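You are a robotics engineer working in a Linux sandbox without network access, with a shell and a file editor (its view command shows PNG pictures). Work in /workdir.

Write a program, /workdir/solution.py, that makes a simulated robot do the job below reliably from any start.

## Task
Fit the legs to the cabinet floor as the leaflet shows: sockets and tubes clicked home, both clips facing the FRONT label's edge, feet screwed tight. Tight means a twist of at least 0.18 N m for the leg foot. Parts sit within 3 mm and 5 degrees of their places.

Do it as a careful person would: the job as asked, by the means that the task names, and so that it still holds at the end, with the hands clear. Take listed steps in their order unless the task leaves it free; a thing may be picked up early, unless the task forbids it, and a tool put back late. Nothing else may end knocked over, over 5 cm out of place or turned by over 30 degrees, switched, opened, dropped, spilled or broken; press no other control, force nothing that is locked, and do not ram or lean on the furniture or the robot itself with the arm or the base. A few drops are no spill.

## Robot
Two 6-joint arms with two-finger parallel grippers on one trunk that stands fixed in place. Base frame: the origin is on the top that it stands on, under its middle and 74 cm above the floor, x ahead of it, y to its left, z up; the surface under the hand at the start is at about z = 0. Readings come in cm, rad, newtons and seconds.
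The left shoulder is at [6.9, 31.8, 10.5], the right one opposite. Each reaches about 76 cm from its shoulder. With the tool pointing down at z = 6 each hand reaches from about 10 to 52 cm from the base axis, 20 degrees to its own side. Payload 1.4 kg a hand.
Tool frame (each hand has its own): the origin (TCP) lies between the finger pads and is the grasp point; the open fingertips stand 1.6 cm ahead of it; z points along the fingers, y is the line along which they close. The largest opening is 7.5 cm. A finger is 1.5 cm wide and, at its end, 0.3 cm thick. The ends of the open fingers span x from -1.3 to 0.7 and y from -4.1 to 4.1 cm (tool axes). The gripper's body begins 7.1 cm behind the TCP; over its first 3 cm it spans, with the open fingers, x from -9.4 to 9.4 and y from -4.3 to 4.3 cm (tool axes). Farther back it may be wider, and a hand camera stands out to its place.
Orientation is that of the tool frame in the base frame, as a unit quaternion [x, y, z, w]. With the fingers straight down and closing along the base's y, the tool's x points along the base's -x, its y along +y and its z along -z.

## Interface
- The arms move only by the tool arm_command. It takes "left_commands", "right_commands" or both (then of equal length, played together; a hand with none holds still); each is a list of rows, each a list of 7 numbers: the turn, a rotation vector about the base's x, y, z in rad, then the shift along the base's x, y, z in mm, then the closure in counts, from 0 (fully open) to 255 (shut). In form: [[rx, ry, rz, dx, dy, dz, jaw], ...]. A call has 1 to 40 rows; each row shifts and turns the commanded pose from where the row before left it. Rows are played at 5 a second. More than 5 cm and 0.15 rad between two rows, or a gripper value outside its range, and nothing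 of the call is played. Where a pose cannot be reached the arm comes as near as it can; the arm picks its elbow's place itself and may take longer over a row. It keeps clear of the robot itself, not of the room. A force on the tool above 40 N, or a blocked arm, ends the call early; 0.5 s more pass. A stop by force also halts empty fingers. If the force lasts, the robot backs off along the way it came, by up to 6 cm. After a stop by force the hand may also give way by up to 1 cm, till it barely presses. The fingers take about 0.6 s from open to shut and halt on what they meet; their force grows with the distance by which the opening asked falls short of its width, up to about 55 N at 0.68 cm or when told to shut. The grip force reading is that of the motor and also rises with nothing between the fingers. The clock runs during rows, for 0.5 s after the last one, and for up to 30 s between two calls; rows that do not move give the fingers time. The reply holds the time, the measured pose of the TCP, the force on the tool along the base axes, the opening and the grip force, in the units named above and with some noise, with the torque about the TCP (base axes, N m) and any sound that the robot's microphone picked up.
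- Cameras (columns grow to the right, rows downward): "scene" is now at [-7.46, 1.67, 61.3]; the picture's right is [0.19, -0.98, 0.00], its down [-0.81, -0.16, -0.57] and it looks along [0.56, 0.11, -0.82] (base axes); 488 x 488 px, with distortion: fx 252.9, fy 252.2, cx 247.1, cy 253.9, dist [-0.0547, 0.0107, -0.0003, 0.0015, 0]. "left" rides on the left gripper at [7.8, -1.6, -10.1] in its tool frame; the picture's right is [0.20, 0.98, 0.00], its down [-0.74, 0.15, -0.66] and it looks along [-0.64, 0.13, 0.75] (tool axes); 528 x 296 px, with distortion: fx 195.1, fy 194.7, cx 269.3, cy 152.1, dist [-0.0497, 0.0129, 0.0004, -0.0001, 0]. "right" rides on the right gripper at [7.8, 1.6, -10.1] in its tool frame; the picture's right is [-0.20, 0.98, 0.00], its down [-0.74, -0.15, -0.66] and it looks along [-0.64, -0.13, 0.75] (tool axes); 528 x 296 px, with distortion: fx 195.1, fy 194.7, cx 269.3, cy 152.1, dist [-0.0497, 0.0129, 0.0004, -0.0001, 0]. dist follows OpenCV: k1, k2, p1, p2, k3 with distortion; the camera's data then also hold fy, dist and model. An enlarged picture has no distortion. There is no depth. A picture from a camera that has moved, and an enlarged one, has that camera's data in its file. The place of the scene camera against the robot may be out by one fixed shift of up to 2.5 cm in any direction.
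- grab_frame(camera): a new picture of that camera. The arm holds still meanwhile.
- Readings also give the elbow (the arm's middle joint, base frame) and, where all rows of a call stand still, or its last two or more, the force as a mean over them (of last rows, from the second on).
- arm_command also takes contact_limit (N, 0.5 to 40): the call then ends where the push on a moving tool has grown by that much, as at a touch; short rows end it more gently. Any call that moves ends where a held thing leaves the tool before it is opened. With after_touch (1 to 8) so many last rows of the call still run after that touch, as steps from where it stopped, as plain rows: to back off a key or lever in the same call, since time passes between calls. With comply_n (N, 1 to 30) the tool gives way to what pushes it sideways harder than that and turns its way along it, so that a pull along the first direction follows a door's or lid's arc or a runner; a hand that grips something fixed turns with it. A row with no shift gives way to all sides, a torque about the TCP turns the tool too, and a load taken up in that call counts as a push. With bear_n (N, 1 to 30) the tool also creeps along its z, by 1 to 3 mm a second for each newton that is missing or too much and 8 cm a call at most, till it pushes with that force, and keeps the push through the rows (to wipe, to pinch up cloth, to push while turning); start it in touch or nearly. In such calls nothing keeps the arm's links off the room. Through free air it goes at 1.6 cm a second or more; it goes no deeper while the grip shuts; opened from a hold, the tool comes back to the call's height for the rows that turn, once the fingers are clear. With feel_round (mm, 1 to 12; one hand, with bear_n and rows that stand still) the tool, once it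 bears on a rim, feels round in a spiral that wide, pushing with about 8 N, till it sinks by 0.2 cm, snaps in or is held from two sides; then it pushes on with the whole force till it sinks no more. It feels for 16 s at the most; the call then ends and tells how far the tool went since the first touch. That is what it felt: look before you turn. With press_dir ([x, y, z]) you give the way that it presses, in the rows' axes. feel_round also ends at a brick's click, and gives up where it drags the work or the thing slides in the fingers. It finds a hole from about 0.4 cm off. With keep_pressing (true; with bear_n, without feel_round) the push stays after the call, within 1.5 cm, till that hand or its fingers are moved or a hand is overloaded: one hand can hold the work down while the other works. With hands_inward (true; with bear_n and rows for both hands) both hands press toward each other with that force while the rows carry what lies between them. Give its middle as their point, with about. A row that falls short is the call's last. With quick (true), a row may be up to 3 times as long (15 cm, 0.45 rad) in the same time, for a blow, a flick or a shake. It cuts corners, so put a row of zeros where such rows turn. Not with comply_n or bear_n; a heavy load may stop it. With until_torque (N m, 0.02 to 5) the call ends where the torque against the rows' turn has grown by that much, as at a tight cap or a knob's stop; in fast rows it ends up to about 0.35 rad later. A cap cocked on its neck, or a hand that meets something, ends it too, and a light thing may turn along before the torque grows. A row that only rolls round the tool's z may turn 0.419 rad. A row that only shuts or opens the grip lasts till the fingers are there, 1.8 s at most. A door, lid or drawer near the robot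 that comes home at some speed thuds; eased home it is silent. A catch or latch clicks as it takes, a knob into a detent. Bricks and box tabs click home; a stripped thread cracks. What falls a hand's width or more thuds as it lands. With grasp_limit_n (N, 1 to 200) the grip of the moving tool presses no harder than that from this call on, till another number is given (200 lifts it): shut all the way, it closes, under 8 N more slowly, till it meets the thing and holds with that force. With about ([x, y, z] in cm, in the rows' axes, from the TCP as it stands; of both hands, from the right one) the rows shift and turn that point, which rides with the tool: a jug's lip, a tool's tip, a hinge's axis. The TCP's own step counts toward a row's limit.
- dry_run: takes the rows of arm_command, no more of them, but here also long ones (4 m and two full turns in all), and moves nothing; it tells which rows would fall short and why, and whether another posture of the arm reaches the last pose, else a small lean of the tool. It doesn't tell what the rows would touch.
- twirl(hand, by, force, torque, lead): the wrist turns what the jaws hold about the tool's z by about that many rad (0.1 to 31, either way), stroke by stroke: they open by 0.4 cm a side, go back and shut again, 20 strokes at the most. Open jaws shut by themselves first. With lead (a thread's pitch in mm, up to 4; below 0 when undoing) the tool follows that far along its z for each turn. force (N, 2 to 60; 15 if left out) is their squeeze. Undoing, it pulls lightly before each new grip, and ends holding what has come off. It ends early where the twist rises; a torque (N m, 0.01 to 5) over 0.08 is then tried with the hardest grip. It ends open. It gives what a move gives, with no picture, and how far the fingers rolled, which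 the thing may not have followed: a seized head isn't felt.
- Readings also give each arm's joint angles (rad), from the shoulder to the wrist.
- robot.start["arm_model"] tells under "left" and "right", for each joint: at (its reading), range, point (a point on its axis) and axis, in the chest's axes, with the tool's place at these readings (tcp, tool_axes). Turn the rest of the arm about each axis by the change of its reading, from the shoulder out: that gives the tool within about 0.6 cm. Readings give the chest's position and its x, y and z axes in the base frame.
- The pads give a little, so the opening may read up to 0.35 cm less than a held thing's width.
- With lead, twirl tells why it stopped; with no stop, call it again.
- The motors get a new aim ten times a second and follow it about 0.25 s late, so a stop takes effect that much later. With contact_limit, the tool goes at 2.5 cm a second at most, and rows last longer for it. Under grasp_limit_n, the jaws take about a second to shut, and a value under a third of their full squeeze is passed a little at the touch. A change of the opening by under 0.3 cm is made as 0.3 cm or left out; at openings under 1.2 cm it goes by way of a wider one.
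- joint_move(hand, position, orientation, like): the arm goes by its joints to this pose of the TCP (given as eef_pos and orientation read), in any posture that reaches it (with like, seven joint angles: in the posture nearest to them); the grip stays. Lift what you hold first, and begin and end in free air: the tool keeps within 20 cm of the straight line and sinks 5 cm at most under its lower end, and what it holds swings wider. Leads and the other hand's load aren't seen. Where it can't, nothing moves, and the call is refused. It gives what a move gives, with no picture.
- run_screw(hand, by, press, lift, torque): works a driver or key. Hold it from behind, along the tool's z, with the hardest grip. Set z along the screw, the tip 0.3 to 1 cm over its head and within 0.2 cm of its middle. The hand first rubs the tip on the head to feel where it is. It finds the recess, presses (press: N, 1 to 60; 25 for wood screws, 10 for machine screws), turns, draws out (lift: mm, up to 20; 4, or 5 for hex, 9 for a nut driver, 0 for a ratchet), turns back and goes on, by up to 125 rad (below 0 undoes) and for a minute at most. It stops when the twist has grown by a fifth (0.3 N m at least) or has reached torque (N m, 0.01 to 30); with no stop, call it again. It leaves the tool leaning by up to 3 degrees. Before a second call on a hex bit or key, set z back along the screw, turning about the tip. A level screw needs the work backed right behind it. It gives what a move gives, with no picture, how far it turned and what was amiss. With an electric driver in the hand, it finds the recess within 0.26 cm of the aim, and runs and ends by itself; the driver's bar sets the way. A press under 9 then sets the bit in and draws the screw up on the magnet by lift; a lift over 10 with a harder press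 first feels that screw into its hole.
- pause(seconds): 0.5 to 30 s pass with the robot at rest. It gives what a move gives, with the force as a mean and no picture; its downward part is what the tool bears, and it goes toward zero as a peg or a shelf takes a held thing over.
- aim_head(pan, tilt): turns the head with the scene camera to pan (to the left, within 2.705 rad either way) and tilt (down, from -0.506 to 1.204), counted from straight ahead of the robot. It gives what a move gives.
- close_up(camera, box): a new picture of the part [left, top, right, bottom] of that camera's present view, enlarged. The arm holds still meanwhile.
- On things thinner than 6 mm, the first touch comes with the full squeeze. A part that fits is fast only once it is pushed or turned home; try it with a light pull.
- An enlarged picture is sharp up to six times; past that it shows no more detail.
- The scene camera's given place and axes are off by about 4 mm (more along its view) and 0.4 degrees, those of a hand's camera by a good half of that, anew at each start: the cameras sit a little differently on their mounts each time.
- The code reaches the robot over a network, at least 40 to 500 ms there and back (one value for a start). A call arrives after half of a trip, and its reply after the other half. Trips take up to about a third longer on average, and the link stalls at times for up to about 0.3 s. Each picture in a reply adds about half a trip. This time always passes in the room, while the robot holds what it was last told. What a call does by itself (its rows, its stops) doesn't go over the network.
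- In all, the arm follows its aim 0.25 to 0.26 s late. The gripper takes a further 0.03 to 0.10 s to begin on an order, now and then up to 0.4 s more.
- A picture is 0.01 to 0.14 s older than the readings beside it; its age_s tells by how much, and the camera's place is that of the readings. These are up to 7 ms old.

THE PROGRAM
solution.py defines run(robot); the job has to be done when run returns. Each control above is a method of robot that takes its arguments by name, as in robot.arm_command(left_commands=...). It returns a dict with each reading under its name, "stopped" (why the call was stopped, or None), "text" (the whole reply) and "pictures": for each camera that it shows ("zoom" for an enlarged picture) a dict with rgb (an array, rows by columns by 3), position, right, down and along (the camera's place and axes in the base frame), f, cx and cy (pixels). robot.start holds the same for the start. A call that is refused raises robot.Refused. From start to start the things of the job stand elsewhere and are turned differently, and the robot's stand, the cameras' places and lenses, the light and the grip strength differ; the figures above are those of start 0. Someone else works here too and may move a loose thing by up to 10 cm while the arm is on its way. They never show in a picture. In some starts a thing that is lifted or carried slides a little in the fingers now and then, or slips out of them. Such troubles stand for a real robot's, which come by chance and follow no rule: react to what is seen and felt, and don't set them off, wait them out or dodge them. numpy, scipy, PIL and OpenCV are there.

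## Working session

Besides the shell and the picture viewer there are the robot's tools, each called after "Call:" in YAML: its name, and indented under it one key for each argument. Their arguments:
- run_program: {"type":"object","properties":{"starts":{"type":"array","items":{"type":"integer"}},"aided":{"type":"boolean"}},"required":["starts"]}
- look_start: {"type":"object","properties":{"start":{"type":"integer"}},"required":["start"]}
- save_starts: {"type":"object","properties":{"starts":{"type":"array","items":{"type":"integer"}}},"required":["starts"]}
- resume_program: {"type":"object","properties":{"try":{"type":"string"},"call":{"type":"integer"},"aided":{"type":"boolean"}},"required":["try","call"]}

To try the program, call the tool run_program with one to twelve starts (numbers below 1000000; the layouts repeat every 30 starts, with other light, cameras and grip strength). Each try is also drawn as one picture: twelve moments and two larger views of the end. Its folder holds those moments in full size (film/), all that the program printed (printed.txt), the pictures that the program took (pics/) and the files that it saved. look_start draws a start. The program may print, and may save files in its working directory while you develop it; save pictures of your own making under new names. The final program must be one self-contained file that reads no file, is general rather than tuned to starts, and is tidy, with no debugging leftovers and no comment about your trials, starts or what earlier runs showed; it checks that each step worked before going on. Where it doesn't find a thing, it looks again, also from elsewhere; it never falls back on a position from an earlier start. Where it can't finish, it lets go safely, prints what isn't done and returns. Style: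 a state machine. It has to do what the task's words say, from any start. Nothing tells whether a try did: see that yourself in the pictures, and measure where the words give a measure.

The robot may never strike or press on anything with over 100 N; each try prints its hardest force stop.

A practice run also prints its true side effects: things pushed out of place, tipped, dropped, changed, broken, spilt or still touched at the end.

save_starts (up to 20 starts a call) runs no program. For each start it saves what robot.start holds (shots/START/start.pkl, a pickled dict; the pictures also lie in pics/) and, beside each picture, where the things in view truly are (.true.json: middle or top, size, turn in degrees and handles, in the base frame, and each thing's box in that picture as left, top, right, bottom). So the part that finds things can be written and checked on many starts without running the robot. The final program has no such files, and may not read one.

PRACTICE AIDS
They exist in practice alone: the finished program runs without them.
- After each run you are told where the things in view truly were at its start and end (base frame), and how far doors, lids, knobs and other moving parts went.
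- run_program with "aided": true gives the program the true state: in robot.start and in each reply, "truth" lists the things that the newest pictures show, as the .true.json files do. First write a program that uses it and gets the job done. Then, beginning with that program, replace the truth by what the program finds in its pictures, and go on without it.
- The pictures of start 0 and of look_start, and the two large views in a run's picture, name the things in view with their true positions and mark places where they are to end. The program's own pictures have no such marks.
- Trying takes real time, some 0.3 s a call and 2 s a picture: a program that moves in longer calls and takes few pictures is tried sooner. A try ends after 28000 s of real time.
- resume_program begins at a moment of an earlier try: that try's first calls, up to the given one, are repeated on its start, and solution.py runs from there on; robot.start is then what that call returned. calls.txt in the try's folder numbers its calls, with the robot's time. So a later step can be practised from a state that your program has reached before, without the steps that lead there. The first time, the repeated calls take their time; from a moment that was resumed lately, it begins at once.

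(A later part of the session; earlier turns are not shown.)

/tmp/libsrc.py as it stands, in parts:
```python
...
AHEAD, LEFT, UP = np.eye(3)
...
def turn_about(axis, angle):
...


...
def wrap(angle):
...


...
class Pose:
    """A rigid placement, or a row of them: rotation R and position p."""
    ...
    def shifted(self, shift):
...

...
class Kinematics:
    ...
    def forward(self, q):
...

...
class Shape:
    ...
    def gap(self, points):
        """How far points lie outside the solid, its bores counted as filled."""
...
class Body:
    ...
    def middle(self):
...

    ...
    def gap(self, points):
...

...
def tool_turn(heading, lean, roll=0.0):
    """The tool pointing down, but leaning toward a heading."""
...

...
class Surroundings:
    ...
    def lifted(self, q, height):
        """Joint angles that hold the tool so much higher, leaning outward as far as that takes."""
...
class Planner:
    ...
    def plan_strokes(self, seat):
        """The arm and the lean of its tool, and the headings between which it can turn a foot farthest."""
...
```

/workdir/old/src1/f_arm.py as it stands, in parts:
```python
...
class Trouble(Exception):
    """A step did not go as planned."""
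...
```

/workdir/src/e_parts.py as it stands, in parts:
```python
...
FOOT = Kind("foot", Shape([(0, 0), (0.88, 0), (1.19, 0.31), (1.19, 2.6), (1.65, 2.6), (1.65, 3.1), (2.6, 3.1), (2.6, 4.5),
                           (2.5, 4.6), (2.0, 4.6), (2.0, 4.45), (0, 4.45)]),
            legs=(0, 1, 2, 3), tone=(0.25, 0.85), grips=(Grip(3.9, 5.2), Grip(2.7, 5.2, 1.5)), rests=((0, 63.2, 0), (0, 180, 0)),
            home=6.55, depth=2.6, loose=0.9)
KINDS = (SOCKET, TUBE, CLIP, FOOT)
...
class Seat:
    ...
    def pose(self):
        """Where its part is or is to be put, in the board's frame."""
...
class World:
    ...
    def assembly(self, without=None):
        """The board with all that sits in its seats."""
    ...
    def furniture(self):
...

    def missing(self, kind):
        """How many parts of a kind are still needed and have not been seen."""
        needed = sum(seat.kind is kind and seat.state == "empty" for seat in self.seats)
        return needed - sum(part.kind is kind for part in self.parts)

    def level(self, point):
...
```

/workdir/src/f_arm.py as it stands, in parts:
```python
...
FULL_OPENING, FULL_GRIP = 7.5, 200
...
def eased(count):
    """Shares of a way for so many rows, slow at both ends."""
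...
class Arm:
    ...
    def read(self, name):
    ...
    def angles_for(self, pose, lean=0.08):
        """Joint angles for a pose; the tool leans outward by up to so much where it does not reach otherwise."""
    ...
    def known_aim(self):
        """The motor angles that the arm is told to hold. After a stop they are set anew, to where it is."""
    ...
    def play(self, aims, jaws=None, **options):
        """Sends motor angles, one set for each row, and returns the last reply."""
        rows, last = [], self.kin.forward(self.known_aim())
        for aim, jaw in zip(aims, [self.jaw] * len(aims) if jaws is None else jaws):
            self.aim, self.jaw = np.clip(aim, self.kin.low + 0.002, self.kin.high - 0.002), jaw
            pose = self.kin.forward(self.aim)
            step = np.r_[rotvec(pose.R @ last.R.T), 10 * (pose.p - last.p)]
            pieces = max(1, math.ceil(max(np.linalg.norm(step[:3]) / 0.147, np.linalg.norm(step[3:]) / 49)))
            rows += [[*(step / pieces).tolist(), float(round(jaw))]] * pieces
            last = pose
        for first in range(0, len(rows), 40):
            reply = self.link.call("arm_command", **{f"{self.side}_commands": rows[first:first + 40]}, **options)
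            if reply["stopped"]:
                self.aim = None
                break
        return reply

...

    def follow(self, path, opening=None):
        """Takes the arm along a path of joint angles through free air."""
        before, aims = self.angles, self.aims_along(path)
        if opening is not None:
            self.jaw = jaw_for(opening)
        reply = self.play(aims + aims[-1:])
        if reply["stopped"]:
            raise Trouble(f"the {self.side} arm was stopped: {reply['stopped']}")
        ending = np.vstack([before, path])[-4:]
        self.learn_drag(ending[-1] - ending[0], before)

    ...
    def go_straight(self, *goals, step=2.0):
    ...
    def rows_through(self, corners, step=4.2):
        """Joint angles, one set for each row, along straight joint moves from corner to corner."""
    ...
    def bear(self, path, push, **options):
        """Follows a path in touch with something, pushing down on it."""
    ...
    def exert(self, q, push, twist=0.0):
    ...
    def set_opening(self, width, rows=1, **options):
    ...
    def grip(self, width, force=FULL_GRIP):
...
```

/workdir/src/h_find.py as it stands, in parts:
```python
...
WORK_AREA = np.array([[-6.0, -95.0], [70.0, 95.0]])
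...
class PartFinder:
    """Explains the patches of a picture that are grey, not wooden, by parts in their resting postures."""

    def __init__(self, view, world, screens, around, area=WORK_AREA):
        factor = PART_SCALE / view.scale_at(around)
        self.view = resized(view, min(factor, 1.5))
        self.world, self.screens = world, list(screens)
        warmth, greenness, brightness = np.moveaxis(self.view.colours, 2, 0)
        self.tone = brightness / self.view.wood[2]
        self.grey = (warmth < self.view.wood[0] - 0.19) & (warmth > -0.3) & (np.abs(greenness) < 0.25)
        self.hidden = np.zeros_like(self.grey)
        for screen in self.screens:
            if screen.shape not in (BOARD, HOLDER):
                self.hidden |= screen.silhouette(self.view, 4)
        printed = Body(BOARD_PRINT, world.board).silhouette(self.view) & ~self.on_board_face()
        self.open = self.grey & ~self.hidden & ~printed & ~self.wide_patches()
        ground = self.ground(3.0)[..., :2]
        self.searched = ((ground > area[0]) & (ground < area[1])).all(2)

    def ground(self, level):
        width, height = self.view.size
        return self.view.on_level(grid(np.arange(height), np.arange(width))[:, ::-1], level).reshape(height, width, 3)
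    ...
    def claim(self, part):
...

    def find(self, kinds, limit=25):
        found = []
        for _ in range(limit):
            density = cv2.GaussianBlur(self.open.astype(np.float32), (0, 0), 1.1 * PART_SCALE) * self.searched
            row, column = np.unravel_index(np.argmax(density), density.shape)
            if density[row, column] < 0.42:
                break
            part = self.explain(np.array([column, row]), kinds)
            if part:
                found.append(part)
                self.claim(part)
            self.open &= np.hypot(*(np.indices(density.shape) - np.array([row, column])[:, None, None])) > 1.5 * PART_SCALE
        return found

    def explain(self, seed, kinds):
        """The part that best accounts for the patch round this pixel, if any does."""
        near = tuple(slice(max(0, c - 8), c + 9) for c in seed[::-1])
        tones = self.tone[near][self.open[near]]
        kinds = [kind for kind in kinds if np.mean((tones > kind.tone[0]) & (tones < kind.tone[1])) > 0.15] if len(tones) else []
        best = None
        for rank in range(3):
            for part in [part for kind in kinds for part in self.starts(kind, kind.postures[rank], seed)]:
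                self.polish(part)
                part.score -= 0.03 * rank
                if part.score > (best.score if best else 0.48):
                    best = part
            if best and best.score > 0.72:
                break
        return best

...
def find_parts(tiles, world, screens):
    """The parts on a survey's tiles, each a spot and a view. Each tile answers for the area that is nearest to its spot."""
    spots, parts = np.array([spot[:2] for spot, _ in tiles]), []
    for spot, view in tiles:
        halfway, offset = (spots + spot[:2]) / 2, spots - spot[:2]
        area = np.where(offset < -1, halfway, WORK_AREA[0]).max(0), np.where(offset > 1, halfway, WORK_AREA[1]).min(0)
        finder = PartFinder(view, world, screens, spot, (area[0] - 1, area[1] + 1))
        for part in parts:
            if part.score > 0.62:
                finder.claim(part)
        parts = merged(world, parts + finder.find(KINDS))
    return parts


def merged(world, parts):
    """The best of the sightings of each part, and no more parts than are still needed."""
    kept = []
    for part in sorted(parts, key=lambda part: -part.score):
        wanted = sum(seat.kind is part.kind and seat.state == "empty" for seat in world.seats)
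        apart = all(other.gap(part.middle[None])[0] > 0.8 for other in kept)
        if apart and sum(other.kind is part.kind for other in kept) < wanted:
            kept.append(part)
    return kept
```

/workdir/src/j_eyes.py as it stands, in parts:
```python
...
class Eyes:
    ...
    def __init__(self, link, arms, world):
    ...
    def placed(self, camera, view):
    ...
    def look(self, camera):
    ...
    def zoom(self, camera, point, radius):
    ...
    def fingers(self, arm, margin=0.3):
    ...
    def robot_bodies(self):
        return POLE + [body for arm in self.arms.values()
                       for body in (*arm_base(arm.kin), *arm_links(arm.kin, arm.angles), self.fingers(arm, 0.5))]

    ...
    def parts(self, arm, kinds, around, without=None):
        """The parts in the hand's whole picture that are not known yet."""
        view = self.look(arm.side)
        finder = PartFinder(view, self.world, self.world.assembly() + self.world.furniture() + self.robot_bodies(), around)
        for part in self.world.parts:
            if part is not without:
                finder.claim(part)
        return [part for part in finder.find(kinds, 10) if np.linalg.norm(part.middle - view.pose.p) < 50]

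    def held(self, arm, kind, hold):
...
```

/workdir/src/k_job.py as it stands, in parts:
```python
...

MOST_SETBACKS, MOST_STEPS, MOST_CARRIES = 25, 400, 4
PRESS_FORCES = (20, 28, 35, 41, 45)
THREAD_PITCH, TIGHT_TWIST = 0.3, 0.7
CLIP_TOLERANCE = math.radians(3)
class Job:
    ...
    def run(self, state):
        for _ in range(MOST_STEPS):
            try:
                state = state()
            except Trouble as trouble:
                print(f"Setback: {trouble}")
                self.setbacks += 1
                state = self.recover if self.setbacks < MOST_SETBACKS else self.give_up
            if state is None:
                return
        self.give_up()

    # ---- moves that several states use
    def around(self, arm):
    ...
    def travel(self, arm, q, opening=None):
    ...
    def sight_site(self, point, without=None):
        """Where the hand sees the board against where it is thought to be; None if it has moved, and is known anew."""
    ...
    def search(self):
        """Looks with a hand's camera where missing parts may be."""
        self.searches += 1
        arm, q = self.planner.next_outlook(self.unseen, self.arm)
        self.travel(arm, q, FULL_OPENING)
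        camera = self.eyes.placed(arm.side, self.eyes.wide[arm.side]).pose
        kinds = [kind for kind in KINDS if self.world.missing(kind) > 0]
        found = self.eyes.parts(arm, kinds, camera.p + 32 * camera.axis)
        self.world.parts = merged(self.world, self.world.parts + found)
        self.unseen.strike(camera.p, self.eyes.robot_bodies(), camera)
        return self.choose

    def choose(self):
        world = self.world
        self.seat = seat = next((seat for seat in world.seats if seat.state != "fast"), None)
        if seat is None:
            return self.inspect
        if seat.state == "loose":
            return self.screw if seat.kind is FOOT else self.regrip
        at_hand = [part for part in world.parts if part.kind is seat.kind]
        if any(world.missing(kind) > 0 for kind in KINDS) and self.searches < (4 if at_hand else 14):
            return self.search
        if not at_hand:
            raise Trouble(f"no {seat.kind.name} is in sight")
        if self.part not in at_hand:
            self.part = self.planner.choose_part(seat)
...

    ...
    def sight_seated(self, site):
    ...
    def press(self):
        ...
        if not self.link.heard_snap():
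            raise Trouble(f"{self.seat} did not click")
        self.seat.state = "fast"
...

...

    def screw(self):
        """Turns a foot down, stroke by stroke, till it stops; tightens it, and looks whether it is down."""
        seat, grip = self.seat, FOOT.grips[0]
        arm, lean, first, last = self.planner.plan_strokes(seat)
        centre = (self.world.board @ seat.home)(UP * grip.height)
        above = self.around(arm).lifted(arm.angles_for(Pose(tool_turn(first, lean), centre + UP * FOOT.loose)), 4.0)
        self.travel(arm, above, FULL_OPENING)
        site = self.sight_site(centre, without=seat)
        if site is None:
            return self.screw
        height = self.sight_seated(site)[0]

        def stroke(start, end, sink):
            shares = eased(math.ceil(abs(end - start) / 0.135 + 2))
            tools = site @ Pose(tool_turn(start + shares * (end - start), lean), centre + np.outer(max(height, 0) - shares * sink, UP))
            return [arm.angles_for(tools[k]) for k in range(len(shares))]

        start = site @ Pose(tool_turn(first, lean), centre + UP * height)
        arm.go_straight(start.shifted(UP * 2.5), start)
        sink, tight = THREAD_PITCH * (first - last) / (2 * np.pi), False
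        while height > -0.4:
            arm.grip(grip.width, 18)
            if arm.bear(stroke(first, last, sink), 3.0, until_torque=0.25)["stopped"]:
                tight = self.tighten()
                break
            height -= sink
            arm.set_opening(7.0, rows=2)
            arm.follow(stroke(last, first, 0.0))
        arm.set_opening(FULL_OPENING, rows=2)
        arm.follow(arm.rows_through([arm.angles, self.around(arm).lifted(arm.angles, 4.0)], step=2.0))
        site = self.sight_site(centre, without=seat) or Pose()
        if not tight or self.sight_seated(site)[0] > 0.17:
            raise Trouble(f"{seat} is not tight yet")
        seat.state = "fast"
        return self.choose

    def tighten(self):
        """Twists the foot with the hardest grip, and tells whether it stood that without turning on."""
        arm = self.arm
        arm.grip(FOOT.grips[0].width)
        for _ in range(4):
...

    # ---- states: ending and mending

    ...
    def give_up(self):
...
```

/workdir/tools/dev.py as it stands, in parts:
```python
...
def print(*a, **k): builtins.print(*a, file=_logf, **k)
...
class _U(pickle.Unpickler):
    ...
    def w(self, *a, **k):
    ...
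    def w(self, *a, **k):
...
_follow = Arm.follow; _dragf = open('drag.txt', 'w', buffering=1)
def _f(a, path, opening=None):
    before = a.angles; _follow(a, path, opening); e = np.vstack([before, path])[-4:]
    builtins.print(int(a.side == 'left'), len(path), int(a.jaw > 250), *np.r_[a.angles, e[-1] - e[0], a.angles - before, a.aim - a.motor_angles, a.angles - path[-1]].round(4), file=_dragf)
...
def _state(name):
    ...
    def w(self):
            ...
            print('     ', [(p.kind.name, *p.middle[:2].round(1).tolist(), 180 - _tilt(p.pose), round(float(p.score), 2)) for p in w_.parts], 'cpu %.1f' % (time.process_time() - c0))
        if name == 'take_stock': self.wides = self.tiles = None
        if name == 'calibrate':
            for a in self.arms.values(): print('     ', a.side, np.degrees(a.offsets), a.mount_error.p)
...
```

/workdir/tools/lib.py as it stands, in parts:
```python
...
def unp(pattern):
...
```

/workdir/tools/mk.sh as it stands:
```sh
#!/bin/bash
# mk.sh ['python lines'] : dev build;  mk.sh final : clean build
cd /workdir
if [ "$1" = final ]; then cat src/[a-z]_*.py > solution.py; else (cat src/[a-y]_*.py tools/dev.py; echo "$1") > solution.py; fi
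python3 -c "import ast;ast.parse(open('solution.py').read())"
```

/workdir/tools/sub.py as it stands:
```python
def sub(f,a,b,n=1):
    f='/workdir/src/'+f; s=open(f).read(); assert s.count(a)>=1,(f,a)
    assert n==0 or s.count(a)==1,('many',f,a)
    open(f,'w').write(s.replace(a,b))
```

View /workdir/view/a.png

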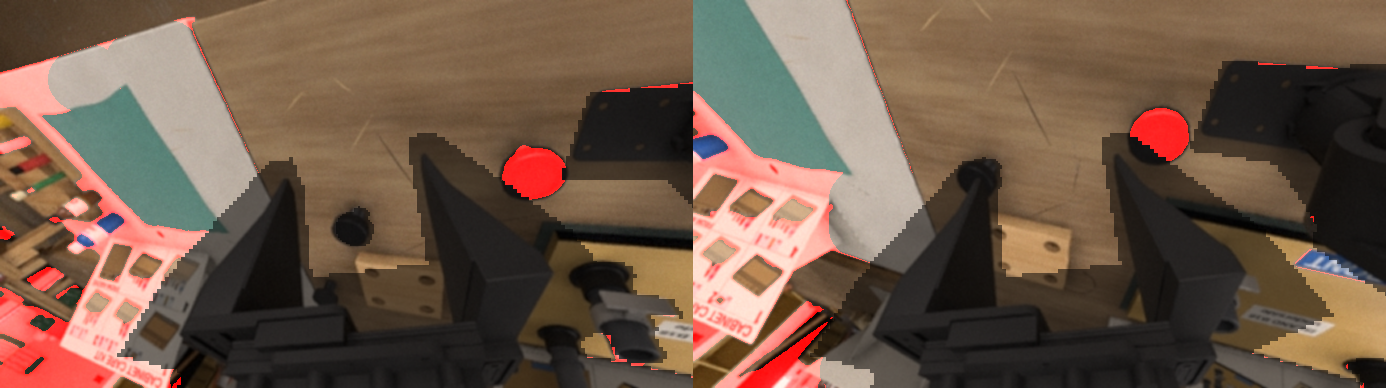

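```bash
cd /workdir/tools && cat > _e.py <<'E'
from sub import sub
sub('h_find.py','''    def __init__(self, view, world, screens, around, area=WORK_AREA):
''','''    def __init__(self, view, world, screens, known, around, area=WORK_AREA):
''')
sub('h_find.py','''        self.searched = ((ground > area[0]) & (ground < area[1])).all(2)
''','''        self.searched = ((ground > area[0]) & (ground < area[1])).all(2)
        for part in known:
            self.claim(part)
''')
sub('h_find.py','''    def find(self, kinds, limit=25):''','''    def find(self, kinds, limit=25, least=0.48):''')
sub('h_find.py','''            part = self.explain(np.array([column, row]), kinds)
''','''            part = self.explain(np.array([column, row]), kinds, least)
''')
sub('h_find.py','''    def explain(self, seed, kinds):''','''    def explain(self, seed, kinds, least):''')
sub('h_find.py','''(best.score if best else 0.48)''','''(best.score if best else least)''')
sub('h_find.py','''    """The parts on a survey's tiles, each a spot and a view. Each tile answers for the area that is nearest to its spot."""
    spots, parts = np.array([spot[:2] for spot, _ in tiles]), []
    for spot, view in tiles:
        halfway, offset = (spots + spot[:2]) / 2, spots - spot[:2]
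        area = np.where(offset < -1, halfway, WORK_AREA[0]).max(0), np.where(offset > 1, halfway, WORK_AREA[1]).min(0)
        finder = PartFinder(view, world, screens, spot, (area[0] - 1, area[1] + 1))
        for part in parts:
            if part.score > 0.62:
                finder.claim(part)
        parts = merged(world, parts + finder.find(KINDS))
    return parts
''','''    """The parts on a survey's tiles, each a spot and a view. A tile first answers for the area nearest to its spot;
    what is missing then is sought on the whole tiles."""
    spots, parts = np.array([spot[:2] for spot, _ in tiles]), []
    for overlap in (1, 20):
        for spot, view in tiles:
            halfway, offset = (spots + spot[:2]) / 2, spots - spot[:2]
            area = (np.where(offset < -1, halfway - overlap, WORK_AREA[0]).max(0),
                    np.where(offset > 1, halfway + overlap, WORK_AREA[1]).min(0))
            known = [part for part in parts if part.score > 0.62]
            kinds = KINDS if overlap == 1 else world.missing(known)
            if kinds:
                parts = merged(world, parts + PartFinder(view, world, screens, known, spot, area).find(kinds))
    return parts
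''')
sub('h_find.py','''        wanted = sum(seat.kind is part.kind and seat.state == "empty" for seat in world.seats)
        apart = all(other.gap(part.middle[None])[0] > 0.8 for other in kept)
        if apart and sum(other.kind is part.kind for other in kept) < wanted:
''','''        if part.kind in world.missing(kept) and all(other.gap(part.middle[None])[0] > 0.8 for other in kept):
''')
sub('e_parts.py','''    def missing(self, kind):
        """How many parts of a kind are still needed and have not been seen."""
        needed = sum(seat.kind is kind and seat.state == "empty" for seat in self.seats)
        return needed - sum(part.kind is kind for part in self.parts)
''','''    def missing(self, parts):
        """The kinds of which more are needed than there are among these parts."""
        needed = [seat.kind for seat in self.seats if seat.state == "empty"]
        return [kind for kind in KINDS if needed.count(kind) > sum(part.kind is kind for part in parts)]
''')
sub('j_eyes.py','''        """The parts in the hand's whole picture that are not known yet."""
        view = self.look(arm.side)
        finder = PartFinder(view, self.world, self.world.assembly() + self.world.furniture() + self.robot_bodies(), around)
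        for part in self.world.parts:
            if part is not without:
                finder.claim(part)
        return [part for part in finder.find(kinds, 10) if np.linalg.norm(part.middle - view.pose.p) < 50]
''','''        """The parts in the hand's whole picture that are not known yet. Each likely patch is looked at closely."""
        world, view, found = self.world, self.look(arm.side), []
        screens = world.assembly() + world.furniture() + self.robot_bodies()
        known = [part for part in world.parts if part is not without]
        for patch in PartFinder(view, world, screens, known, around).find(kinds, 10, least=0.25):
            if np.linalg.norm(patch.middle - view.pose.p) < 50:
                close, area = self.zoom(arm.side, patch.middle, 8), patch.middle[:2] + [[-4], [4]]
                found += PartFinder(close, world, screens, known + found, patch.middle, area).find(kinds, 3)
        return found
''')
sub('j_eyes.py','''self.fingers(arm, 0.5))]''','''self.fingers(arm))]''')
sub('k_job.py','''        kinds = [kind for kind in KINDS if self.world.missing(kind) > 0]
        found = self.eyes.parts(arm, kinds, camera.p + 32 * camera.axis)
''','''        found = self.eyes.parts(arm, self.world.missing(self.world.parts), camera.p + 32 * camera.axis)
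''')
sub('k_job.py','''        if any(world.missing(kind) > 0 for kind in KINDS) and self.searches''','''        if world.missing(world.parts) and self.searches''')
# quick rows
sub('f_arm.py','''        rows, last = [], self.kin.forward(self.known_aim())
''','''        rows, last, longest = [], self.kin.forward(self.known_aim()), 3 if options.get("quick") else 1
''')
sub('f_arm.py','''np.linalg.norm(step[3:]) / 49)))''','''np.linalg.norm(step[3:]) / 49) / longest))''')
sub('f_arm.py','''    def follow(self, path, opening=None):''','''    def follow(self, path, opening=None, **options):''')
sub('f_arm.py','''        reply = self.play(aims + aims[-1:])
        if reply''','''        reply = self.play(aims + aims[-1:], **options)
        if reply''')
s=open('/workdir/src/k_job.py').read()
a=s.index('    def screw(self):'); b=s.index('    # ---- states: ending and mending')
s=s[:a]+'''    def screw(self):
        """Turns a foot down, stroke by stroke, till it stops; tightens it, and looks whether it is down."""
        seat = self.seat
        arm, lean, first, last = self.planner.plan_strokes(seat)
        centre = (self.world.board @ seat.home)(UP * FOOT.grips[0].height)
        start = Pose(tool_turn(first, lean), centre)
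        self.travel(arm, self.around(arm).lifted(arm.angles_for(start.shifted(UP * FOOT.loose)), 4.0), FULL_OPENING)
        site = self.sight_site(centre, without=seat)
        if site is None:
            return self.screw
        tight = self.turn_down(site @ start, first - last, self.sight_seated(site)[0])
        arm.set_opening(FULL_OPENING, rows=2)
        arm.follow(arm.rows_through([arm.angles, self.around(arm).lifted(arm.angles, 4.0)], step=2.0))
        if self.sight_seated(self.sight_site(centre, without=seat) or Pose())[0] > 0.17 or not tight:
            return self.retry(f"{seat} is not tight yet")
        seat.state = "fast"
        return self.choose

    def turn_down(self, start, sweep, height):
        """Turns a foot that stands so high clockwise, in strokes that begin at start; tells whether it came to a stop.
        The strokes are quick while the foot is surely free, and then feel for its stop."""
        arm, turned = self.arm, 0.0

        def stroke(end, sink, step):
            shares = eased(math.ceil(abs(end - turned) / step + 2))
            tools = Pose(turn_about(-UP, turned + shares * (end - turned)) @ start.R,
                         start.p + np.outer(np.maximum(height - shares * sink, 0), UP))
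            return [arm.angles_for(tools[k]) for k in range(len(shares))]

        arm.go_straight(start.shifted(UP * (height + 2.5)), start.shifted(UP * height))
        for _ in range(MOST_STROKES):
            sink = THREAD_LEAD * (sweep - turned)
            free = height - sink > 0.12
            arm.grip(FOOT.grips[0].width, 22)
            pace = dict(quick=True) if free else dict(until_torque=0.35)
            stopped = arm.bear(stroke(sweep, sink, 0.26 if free else 0.135), 3.0, **pace)["stopped"]
            if (stopped or height < sink) and self.tighten():
                return True
            reached = sweep / 2 + wrap(-Pose(arm.pose.R @ start.R.T).yaw - sweep / 2)
            height, turned = height - THREAD_LEAD * (reached - turned), reached
            arm.set_opening(FULL_OPENING, rows=2)
            if height < -0.45:
                break
            back = 0.0 if sweep - turned < 0.6 else turned
            arm.follow(stroke(back, 0.0, 0.26), quick=True)
            turned = back
        return False

    def tighten(self):
        """Twists the foot with the hardest grip, and tells whether it stood that without turning on."""
        arm = self.arm
        arm.grip(FOOT.grips[0].width)
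        for _ in range(2):
            before = arm.pose
            arm.exert(arm.angles, 6.0, TIGHT_TWIST)
            if arm.read("moment")[2] > LEAST_TWIST and abs(Pose(arm.pose.R @ before.R.T).yaw) < 0.04:
                return True
        return False

'''+s[b:]
open('/workdir/src/k_job.py','w').write(s)
sub('k_job.py','''MOST_SETBACKS, MOST_STEPS, MOST_CARRIES = 25, 400, 4''','''MOST_SETBACKS, MOST_STEPS, MOST_CARRIES, MOST_STROKES = 25, 400, 4, 24''')
sub('k_job.py','''THREAD_PITCH, TIGHT_TWIST = 0.3, 0.7''','''THREAD_LEAD = 0.3 / (2 * np.pi)
TIGHT_TWIST, LEAST_TWIST = 0.9, 0.42''')
sub('k_job.py','''                print(f"Setback: {trouble}")
                self.setbacks += 1
                state = self.recover if self.setbacks < MOST_SETBACKS else self.give_up
            if state is None:
                return
        self.give_up()
''','''                state = self.retry(trouble, self.recover)
            if state is None:
                return
        self.give_up()

    def retry(self, reason, state=None):
        """Counts a setback, and returns the state to go on with."""
        print(f"Setback: {reason}")
        self.setbacks += 1
        return self.give_up if self.setbacks >= MOST_SETBACKS else state or self.choose
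''')
sub('k_job.py','''            raise Trouble(f"{self.seat} did not click")''','''            return self.retry(f"{self.seat} did not click")''')
E
python3 _e.py && sed -i 's/def _f(a, path, opening=None):/def _f(a, path, opening=None, **k):/; s/_follow(a, path, opening); e/_follow(a, path, opening, **k); e/' dev.py && cat > _a.py <<'E'
from lib import *
name,job=unp('029_start1/stock0426.pkl')
W=job.world
tiles=[(s,job.eyes.placed('scene',v)) for s,v in job.tiles]
t0=time.time()
print([(p.kind.name,p.middle,p.score) for p in find_parts(tiles,W,W.assembly()+W.furniture()+job.robot_in_survey)],time.time()-t0)
E
python3 _a.py; cd ..; tools/mk.sh "RESUME='029_start1/s0543.pkl'"
```

```text
[('foot', array([  7.604, -43.839,   2.279]), np.float64(0.6794281173412711)), ('foot', array([ 16.913, -63.688,   2.274]), np.float64(0.6400424550186867)), ('foot', array([ 37.239, -73.334,   2.263]), np.float64(0.625473577205031))] 11.575645923614502
```

Call:
resume_program:
  try: "029_start1"
  call: 543
  aided: true

```text
start 1: the program ran to its end; ended at 1301 s after 100 calls; force stops 0; side effects: none; picture: runs/030_start1/film.png
truly, at the start (base frame, cm): cabinet floor middle [32.0, -19.0, 1.1], turned -90.0 degrees; toe kick clip middle [42.4, 10.3, 0.9], turned 61.0 degrees; toe kick clip middle [53.5, 19.7, 0.9], turned -142.0 degrees; leg socket middle [15.9, 11.9, 1.9], turned 129.0 degrees; leg tube middle [24.1, -47.1, 4.4], turned -77.0 degrees; leg foot middle [18.2, -64.0, 2.3], turned 167.0 degrees; leg socket middle [19.9, 23.3, 1.9], turned -104.0 degrees; leg tube middle [32.4, -45.6, 4.4], turned -110.0 degrees; leg foot middle [38.6, -73.5, 2.3], turned 11.0 degrees; leg socket middle [27.1, 9.1, 1.9], turned -85.0 degrees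; leg tube middle [39.5, -47.2, 4.4], turned -90.0 degrees; leg foot middle [57.5, -56.6, 2.3], turned -163.0 degrees; leg socket middle [30.2, 21.9, 1.9], turned -117.0 degrees; leg tube middle [51.8, -45.4, 4.4], turned -80.0 degrees; leg foot middle [8.7, -44.2, 2.3], turned -53.0 degrees; foot holder middle [34.5, -58.5, 1.1], turned -90.0 degrees
truly, at the end (base frame, cm): cabinet floor middle [32.0, -19.0, 1.1], turned -90.0 degrees; toe kick clip middle [23.7, -33.5, 7.7], turned -90.0 degrees; toe kick clip middle [23.7, -4.5, 7.7], turned -90.0 degrees; leg socket middle [40.0, -33.5, 3.0], turned 39.0 degrees; leg tube middle [40.0, -33.5, 6.8], turned -33.0 degrees; leg foot middle [40.0, -33.5, 10.9], turned -134.0 degrees; leg socket middle [24.5, -4.5, 3.0], turned -133.0 degrees; leg tube middle [24.5, -4.5, 6.8], turned -20.0 degrees; leg foot middle [24.5, -4.5, 10.9], turned 115.0 degrees; leg socket middle [24.5, -33.5, 3.0], turned 170.0 degrees; leg tube middle [40.0, -4.5, 6.8], turned -30.0 degrees; leg foot middle [40.0, -4.5, 10.9], turned -98.0 degrees; leg socket middle [40.0, -4.5, 3.0], turned -102.0 degrees; leg tube middle [24.5, -33.5, 6.8], turned -43.0 degrees; leg foot middle [24.5, -33.5, 10.9], turned 51.0 degrees; foot holder middle [34.5, -58.5, 1.1], turned -90.0 degrees
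t=1294 setbacks 2 fast 14
```

```bash
cd /workdir; cut -c1-200 runs/030_start1/log.txt
```

```text
[543] t=1050 SCREW the back right foot
     site m0.68 n1343 [-4.   4.   1.6  0.3 -0.4  0. ] (1) f001 o0.84/251
     seated m0.71 n367 [-0.3 -0.2  7.6 -0.1 -0.3  0. ] (3) f002
     grip F[3.6, -0.8, 0.6] M[0.07, -0.15, 0.07] w5.27
     bear (3.0,) [ 0.2 -4.4 -0.7 -0.8 -0.5  0.3] F[3.6, -3.1, 5.1] M[-0.18, -0.05, 0.14] w5.25
     grip F[4.8, 0.2, 2.6] M[-0.05, 0.03, -0.02] w5.2
     bear (3.0,) [-1.8 -7.  -1.2 -1.2  0.3 -0.4] F[2.7, -4.1, 3.9] M[-0.19, -0.05, 0.15] w5.19
     grip F[3.2, 0.4, 1.1] M[-0.01, -0.04, -0.07] w5.2
     bear (3.0,) [-1.6 -7.5 -1.2 -1.3  0.4  0.4] F[2.3, -4.3, 3.4] M[-0.32, -0.42, 0.13] w5.2
     grip F[5.5, 0.3, 3.0] M[0.01, 0.04, -0.01] w5.25
     bear (3.0,) [-0.8 -6.3 -1.2 -0.9  0.4  0. ] F[3.0, -3.0, 4.7] M[-0.14, -0.06, 0.14] w5.25
     grip F[4.4, -5.1, 4.3] M[-0.12, 0.05, 0.11] w5.25
     exert (6.0, 0.9) [-0.6 -3.6 -1.6 -0.1  0.6 -3.1] F[-4.4, 3.1, 1.8] M[-0.48, -0.84, 0.18] w5.25
     exert (6.0, 0.9) [-0.4 -0.3 -0.   0.   0.1 -0.3] F[-3.2, 3.7, 4.6] M[-0.46, -0.58, 0.15] w5.25
     grip F[6.3, 1.2, 1.9] M[-0.05, 0.1, -0.07] w5.24
      ~ 569 1133.2 arm_command stopped in row 19 (right hand): the torque grew by the amount asked; the commanded pose is now the measured one stopped in row 19 (right hand): the torque grew by the am
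     bear (3.0,) [  7.9  -5.4  -0.6  -2.    0.4 115.7] F[-0.5, 0.6, 1.3] M[0.01, 0.04, -0.19] w5.2
     grip F[0.1, 0.1, 0.5] M[-0.02, 0.06, -0.06] w5.17
     exert (6.0, 0.9) [-0.7 -0.7 -0.9 -0.1  0.2 -0.9] F[-1.2, -0.8, 4.5] M[0.08, 0.12, 0.66] w5.17
     site m0.75 n563 [ 0.9 -2.  -0.1 -0.1  0.1 -0.2] (1) f003 o0.98/142
     seated m0.71 n356 [-0.  -0.   0.1 -0.1 -0.1 -0. ] (3) f004
[577] t=1141 SEARCH 
     board [ 30.96 -19.02   2.  ] -0.006 leaflet [ 48.77 -20.56   0.  ] holder [ 33.34 -58.36   2.2 ]
      [] cpu 1.1
[579] t=1149 SEARCH 
     board [ 30.96 -19.02   2.  ] -0.006 leaflet [ 48.77 -20.56   0.  ] holder [ 33.34 -58.36   2.2 ]
      [('foot', 7.7, -44.1, 0, 0.61)] cpu 1.5
[582] t=1155 PICK right the front right foot at [  7.7 -44.1   2.3] tilt 0 grasp 10 w5.2 tool 10 stand None
     part m0.74 n301 [-5.  -3.6 -0.6  0.2  0.3 -0. ] (1) f005
     settle [-0.1 -0.   0.8  0.5  0.2  0.4]
     settle [ 0.6 -2.2  0.1 -0.2  0.  -0.1]
     grip F[2.0, 2.8, 0.7] M[-0.09, 0.07, 0.02] w5.19
[590] t=1175 CARRY 
[591] t=1180 ALIGN 
     held m0.68 n348 [ 0.8 -0.1 -0.1  0.1  0.2 -0. ] (1) f006
     site m0.71 n1232 [ 0.6 -1.6  0.5 -0.2  0.5  0.1] (1) f007 o0.86/211
[595] t=1184 INSERT true off [-3.  2. 53.] thought [ 0.8 -0.4 34.5] yaw 50.0
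     enter True [ 0.6 -0.4 16.1 -0.1 -0.1  0.1] F[3.4, 0.8, 2.6] M[-0.02, 0.07, -0.09] w5.19
     bear (2.0,) [ 0.5 -0.1  0.5 -0.1 -0.3  0. ] F[1.9, -1.1, 5.1] M[0.39, 0.06, 0.04] w5.19
     exert (0.0,) [ 0.6  0.3  0.2 -0.1  0.   0.2] F[-0.7, -1.0, -0.3] M[0.17, -0.06, -0.02] w5.19
[604] t=1197 SCREW the front right foot
     site m0.69 n1494 [-4.1  1.8 -1.2  0.2  0.2 -0.1] (1) f008 o0.85/319
     seated m0.69 n368 [-0.4 -0.2  8.8 -0.  -0.2 -0. ] (3) f009
     grip F[2.4, 0.4, 1.9] M[-0.04, 0.09, -0.03] w5.25
     bear (3.0,) [-0.9 -3.3 -0.  -1.   0.1  0.7] F[0.7, -3.8, 3.7] M[-0.28, -0.19, 0.13] w5.25
     grip F[2.5, 2.0, 1.8] M[-0.01, 0.09, -0.04] w5.25
     bear (3.0,) [-1.4 -3.3  0.  -1.3  0.4  0.6] F[1.2, -3.2, 4.4] M[-0.26, -0.09, 0.09] w5.27
     grip F[1.3, 1.0, 2.4] M[0.03, 0.06, -0.01] w5.24
     bear (3.0,) [-0.9 -3.2  0.8 -0.8 -0.1  0.6] F[1.0, -4.0, 5.2] M[-0.31, -0.09, 0.1] w5.24
     grip F[2.4, 2.3, 1.4] M[0.08, 0.01, -0.05] w5.19
     bear (3.0,) [-0.8 -3.  -0.1 -0.9  0.3  0.4] F[0.5, -3.3, 5.0] M[-0.17, -0.06, 0.12] w5.19
     grip F[1.2, 2.7, 1.1] M[0.01, -0.03, -0.04] w5.22
      ~ 627 1278.2 arm_command stopped in row 12 (right hand): the torque grew by the amount asked; the commanded pose is now the measured one stopped in row 12 (right hand): the torque grew by the am
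     bear (3.0,) [  5.4   1.1  -0.4  -0.2  -0.5 177.1] F[0.2, 0.5, 0.2] M[-0.03, -0.06, -0.13] w5.19
     grip F[0.5, -0.8, 0.1] M[0.0, 0.01, -0.01] w5.17
     exert (6.0, 0.9) [-0.4  0.2 -0.6  0.1  0.  -0.8] F[-0.7, -1.4, 4.7] M[0.05, 0.16, 0.7] w5.17
     site m0.70 n1458 [-0.1  1.1  0.1 -0.   0.2 -0.3] (1) f010 o0.83/392
     seated m0.70 n352 [-0.3 -0.2 -0.8 -0.  -0.1  0. ] (3) f011
[635] t=1286 INSPECT 
     seated m0.82 n388 [-0.4 -0.  -0.4 -0.  -0.1  0. ] (3) f012
     seated m0.76 n390 [ 0.1  0.1 -0.6 -0.  -0.  -0.3] (5) f013
     seated m0.79 n392 [-0.5  0.  -0.8  0.  -0.2  0. ] (3) f014
     seated m0.74 n389 [-0.1  0.1 -0.   0.1  0.1  0. ] (3) f015
     seated m0.80 n415 [ 0.1  0.2  0.1  0.1  0.1 -0.2] (5) f016
     seated m0.78 n393 [-0.3  0.2 -0.5  0.  -0.1  0. ] (3) f017
Done: all four legs are fitted.
END t=1294 setbacks 2 cpu 13
```

View /workdir/runs/030_start1/film.png

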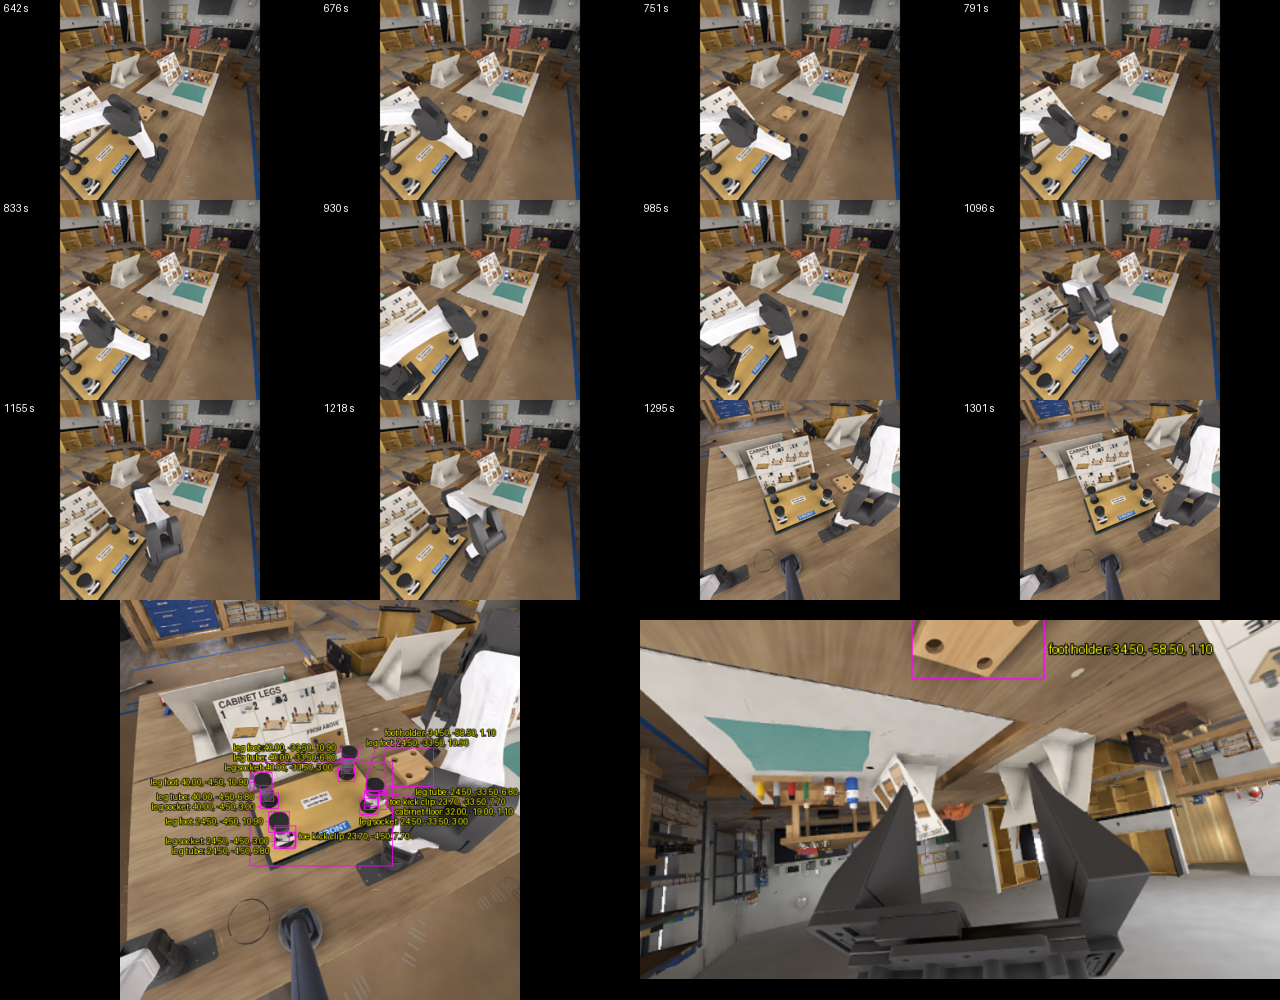

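```bash
cd /workdir && tail -100 runs/030_start1/calls.txt | awk 'NR>1{printf "%s %s %.1f | ", $1, $4, $2-p} {p=$2}' | cut -c1-1500; echo; tail -100 runs/030_start1/calls.txt | sed -n '62,80p'
```

```text
545 grab_frame 0.4 | 546 close_up 0.6 | 547 close_up 1.3 | 548 arm_command 2.4 | 549 arm_command 2.6 | 550 arm_command 4.9 | 551 arm_command 1.5 | 552 arm_command 5.0 | 553 arm_command 2.7 | 554 arm_command 5.4 | 555 arm_command 1.4 | 556 arm_command 4.9 | 557 arm_command 2.9 | 558 arm_command 4.8 | 559 arm_command 1.6 | 560 arm_command 4.8 | 561 arm_command 2.7 | 562 arm_command 8.3 | 563 arm_command 1.6 | 564 arm_command 1.5 | 565 arm_command 1.4 | 566 arm_command 1.7 | 567 arm_command 4.9 | 568 arm_command 2.6 | 569 arm_command 6.0 | 570 joint_move 1.1 | 571 arm_command 1.6 | 572 arm_command 1.5 | 573 arm_command 1.5 | 574 arm_command 2.2 | 575 grab_frame 0.4 | 576 close_up 0.6 | 577 close_up 1.4 | 578 arm_command 5.3 | 579 grab_frame 0.4 | 580 arm_command 6.1 | 581 grab_frame 0.4 | 582 close_up 1.2 | 583 arm_command 7.9 | 584 close_up 0.4 | 585 arm_command 2.5 | 586 arm_command 1.3 | 587 arm_command 1.3 | 588 arm_command 1.3 | 589 arm_command 1.8 | 590 arm_command 1.9 | 591 arm_command 4.5 | 592 close_up 0.4 | 593 grab_frame 0.6 | 594 close_up 0.6 | 595 arm_command 2.7 | 596 arm_command 1.3 | 597 arm_command 1.3 | 598 arm_command 1.3 | 599 arm_command 1.3 | 600 arm_command 1.3 | 601 arm_command 1.7 | 602 arm_command 1.5 | 603 arm_command 1.8 | 604 arm_command 1.8 | 605 arm_command 6.1 | 606 grab_frame 0.4 | 607 close_up 0.6 | 608 close_up 1.4 | 609 arm_command 2.6 | 610 arm_command 2.7 | 611 arm_command 4.9 | 612 arm_command 1.9 | 613 arm_command 4.9 | 614 arm_command 2.6

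605 1203.5 s arm_command
606 1203.9 s grab_frame
607 1204.5 s close_up
608 1205.9 s close_up
609 1208.5 s arm_command
610 1211.2 s arm_command
611 1216.1 s arm_command
612 1218.0 s arm_command
613 1222.9 s arm_command
614 1225.5 s arm_command
615 1230.3 s arm_command
616 1232.3 s arm_command
617 1237.2 s arm_command
618 1239.8 s arm_command
619 1244.8 s arm_command
620 1246.7 s arm_command
621 1251.5 s arm_command
622 1254.2 s arm_command
623 1264.7 s arm_command
```

```bash
cd /workdir/tools && cat > _e.py <<'E'
from sub import sub
sub('k_job.py','''            if (stopped or height < sink) and self.tighten():''','''            if (stopped or arm.read("moment")[2] > 0.28) and self.tighten():''')
s=open('dev.py').read()
s=s.replace("""        if name == 'take_stock': self.wides = self.tiles = None""","""        if name == 'take_stock': self.wides = self.tiles = None
        if name in ('recover', 'put_back') and _T: print('      truth', [(t['name'].split()[-1], *np.round(t['centre'], 1).tolist(), t.get('tilt')) for t in _T if 'holder' not in t['name']])""")
open('dev.py','w').write(s)
E
python3 _e.py; cat > sum.py <<'E'
"sum.py RUNPREFIX... [-cN]: setbacks with context"
import sys,glob,re
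c=int(next((a[2:] for a in sys.argv if a.startswith('-c')),2))
for a in sys.argv[1:]:
  if a.startswith('-'): continue
  for run in sorted(glob.glob('/workdir/runs/'+a+'*')):
    try: L=[l.rstrip() for l in open(run+'/log.txt')]
    except FileNotFoundError: continue
    n=lambda w: sum(bool(re.match(r'\[\d+\] t=\d+ '+w,l)) for l in L)
    print('==',run.split('/')[-1],' '.join('%s %d'%(w.lower(),n(w)) for w in 'SURVEY SEARCH PICK SET_DOWN REGRIP SCREW PUT_BACK'.split() if n(w)),'miss',sum('enter False' in l for l in L),'|',' '.join(x[:150] for x in L[-2:] if not x.startswith(' ')))
    for i,l in enumerate(L):
        if l.startswith(('Setback','Traceback')) or ('~' in l and 'snap' not in l and 'torque grew' not in l):
            st=next((x for x in L[i::-1] if x.startswith('[')),'')
            if l.startswith('Setback'):
                print('  ',st[:130])
                for x in L[max(0,i-c):i]:
                    if not x.startswith('['): print('     ',x.strip()[:150])
            print('    >',l.strip()[:170])
E
cd ..; tools/mk.sh ""
```

```text
(no output)
```

Call:
run_program:
  starts: [0,10]
  aided: true

```text
start 0: the program ran to its end; ended at 1009 s after 619 calls; force stops 0; side effects: none; picture: runs/031_start0/film.png
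truly, at the start (base frame, cm): cabinet floor middle [32.0, 21.0, 1.1], turned -90.0 degrees; toe kick clip middle [51.9, 47.6, 0.9], turned -55.0 degrees; toe kick clip middle [54.1, 59.2, 0.9], turned 138.0 degrees; leg socket middle [19.4, 50.9, 1.9], turned 71.0 degrees; leg tube middle [14.5, 5.3, 2.1], turned 108.0 degrees; leg foot middle [26.4, -33.5, 2.3], turned 7.0 degrees; leg socket middle [27.1, 64.6, 1.9], turned -88.0 degrees; leg tube middle [32.5, -7.3, 4.4], turned -105.0 degrees; leg foot middle [11.2, -13.7, 2.3], turned 25.0 degrees; leg socket middle [32.8, 47.3, 1.9], turned -88.0 degrees; leg tube middle [39.4, -4.9, 4.4], turned -99.0 degrees; leg foot middle [53.2, -10.2, 2.3], turned 92.0 degrees; leg socket middle [30.7, 55.7, 1.9], turned -69.0 degrees; leg tube middle [45.8, -4.8, 4.4], turned -89.0 degrees; leg foot middle [54.5, -21.9, 2.3], turned 148.0 degrees; foot holder middle [34.5, -18.5, 1.1], turned -90.0 degrees
truly, at the end (base frame, cm): cabinet floor middle [32.0, 21.0, 1.1], turned -90.0 degrees; toe kick clip middle [23.7, 6.5, 7.7], turned -91.0 degrees; toe kick clip middle [23.7, 35.5, 7.7], turned -90.0 degrees; leg socket middle [40.0, 35.5, 3.0], turned 72.0 degrees; leg tube middle [39.9, 6.5, 6.8], turned 150.0 degrees; leg foot middle [24.4, 6.5, 10.9], turned 82.0 degrees; leg socket middle [39.9, 6.5, 3.0], turned -178.0 degrees; leg tube middle [40.0, 35.5, 6.8], turned -15.0 degrees; leg foot middle [24.5, 35.5, 10.9], turned 120.0 degrees; leg socket middle [24.5, 35.5, 3.0], turned -147.0 degrees; leg tube middle [24.5, 35.5, 6.8], turned -10.0 degrees; leg foot middle [40.0, 35.5, 10.9], turned 138.0 degrees; leg socket middle [24.4, 6.5, 3.0], turned -131.0 degrees; leg tube middle [24.4, 6.5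, 6.8], turned -104.0 degrees; leg foot middle [39.9, 6.5, 10.9], turned 177.0 degrees; polishing cloth middle [12.6, -70.1, 0.0], its own corners [[-4.0, -55.4, 0.1], [-2.1, -85.6, 0.1], [28.2, -84.3, 0.1], [26.3, -54.1, 0.1]], 100% lying open
t=1004 setbacks 0 fast 14

start 10: the program ran to its end; ended at 1191 s after 654 calls; force stops 0; side effects: none; picture: runs/031_start10/film.png
truly, at the start (base frame, cm): cabinet floor middle [32.0, -9.0, 1.1], turned -90.0 degrees; toe kick clip middle [54.1, 17.5, 0.9], turned -164.0 degrees; toe kick clip middle [45.5, 20.9, 0.9], turned -107.0 degrees; leg socket middle [20.8, 19.1, 1.9], turned -77.0 degrees; leg tube middle [25.0, -36.2, 4.4], turned -89.0 degrees; leg foot middle [13.5, -20.0, 2.0], turned 30.0 degrees; leg socket middle [24.7, 32.1, 1.9], turned -67.0 degrees; leg tube middle [31.4, -36.7, 4.4], turned -103.0 degrees; leg foot middle [13.9, -42.4, 2.3], turned -116.0 degrees; leg socket middle [32.4, 20.4, 1.9], turned 173.0 degrees; leg tube middle [38.6, -34.2, 2.1], turned 164.0 degrees; leg foot middle [15.6, -54.4, 2.3], turned 24.0 degrees; leg socket middle [37.0, 29.1, 1.9], turned -99.0 degrees; leg tube middle [51.3, -36.9, 2.1], turned -77.0 degrees; leg foot middle [54.4, -49.1, 2.3], turned 11.0 degrees; foot holder middle [34.5, -48.5, 1.1], turned -90.0 degrees
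truly, at the end (base frame, cm): cabinet floor middle [31.9, -9.0, 1.1], turned -90.0 degrees; toe kick clip middle [23.6, 5.5, 7.7], turned -91.0 degrees; toe kick clip middle [23.7, -23.5, 7.7], turned -90.0 degrees; leg socket middle [39.9, -23.5, 3.0], turned -91.0 degrees; leg tube middle [24.4, -23.5, 6.8], turned -58.0 degrees; leg foot middle [39.9, 5.5, 10.9], turned 53.0 degrees; leg socket middle [24.4, 5.5, 3.0], turned 174.0 degrees; leg tube middle [39.9, -23.5, 6.8], turned -71.0 degrees; leg foot middle [24.4, -23.5, 10.9], turned 5.0 degrees; leg socket middle [24.4, -23.5, 3.0], turned 117.0 degrees; leg tube middle [39.9, 5.5, 6.8], turned 148.0 degrees; leg foot middle [39.9, -23.5, 10.9], turned 99.0 degrees; leg socket middle [39.9, 5.5, 3.0], turned -128.0 degrees; leg tube middle [24.4, 5.5, 6.8], turned -34.0 degrees; leg foot middle [24.4, 5.5, 10.9], turned 88.0 degrees; foot holder middle [34.5, -48.5, 1.1], turned -90.0 degrees
t=1185 setbacks 1 fast 14
```

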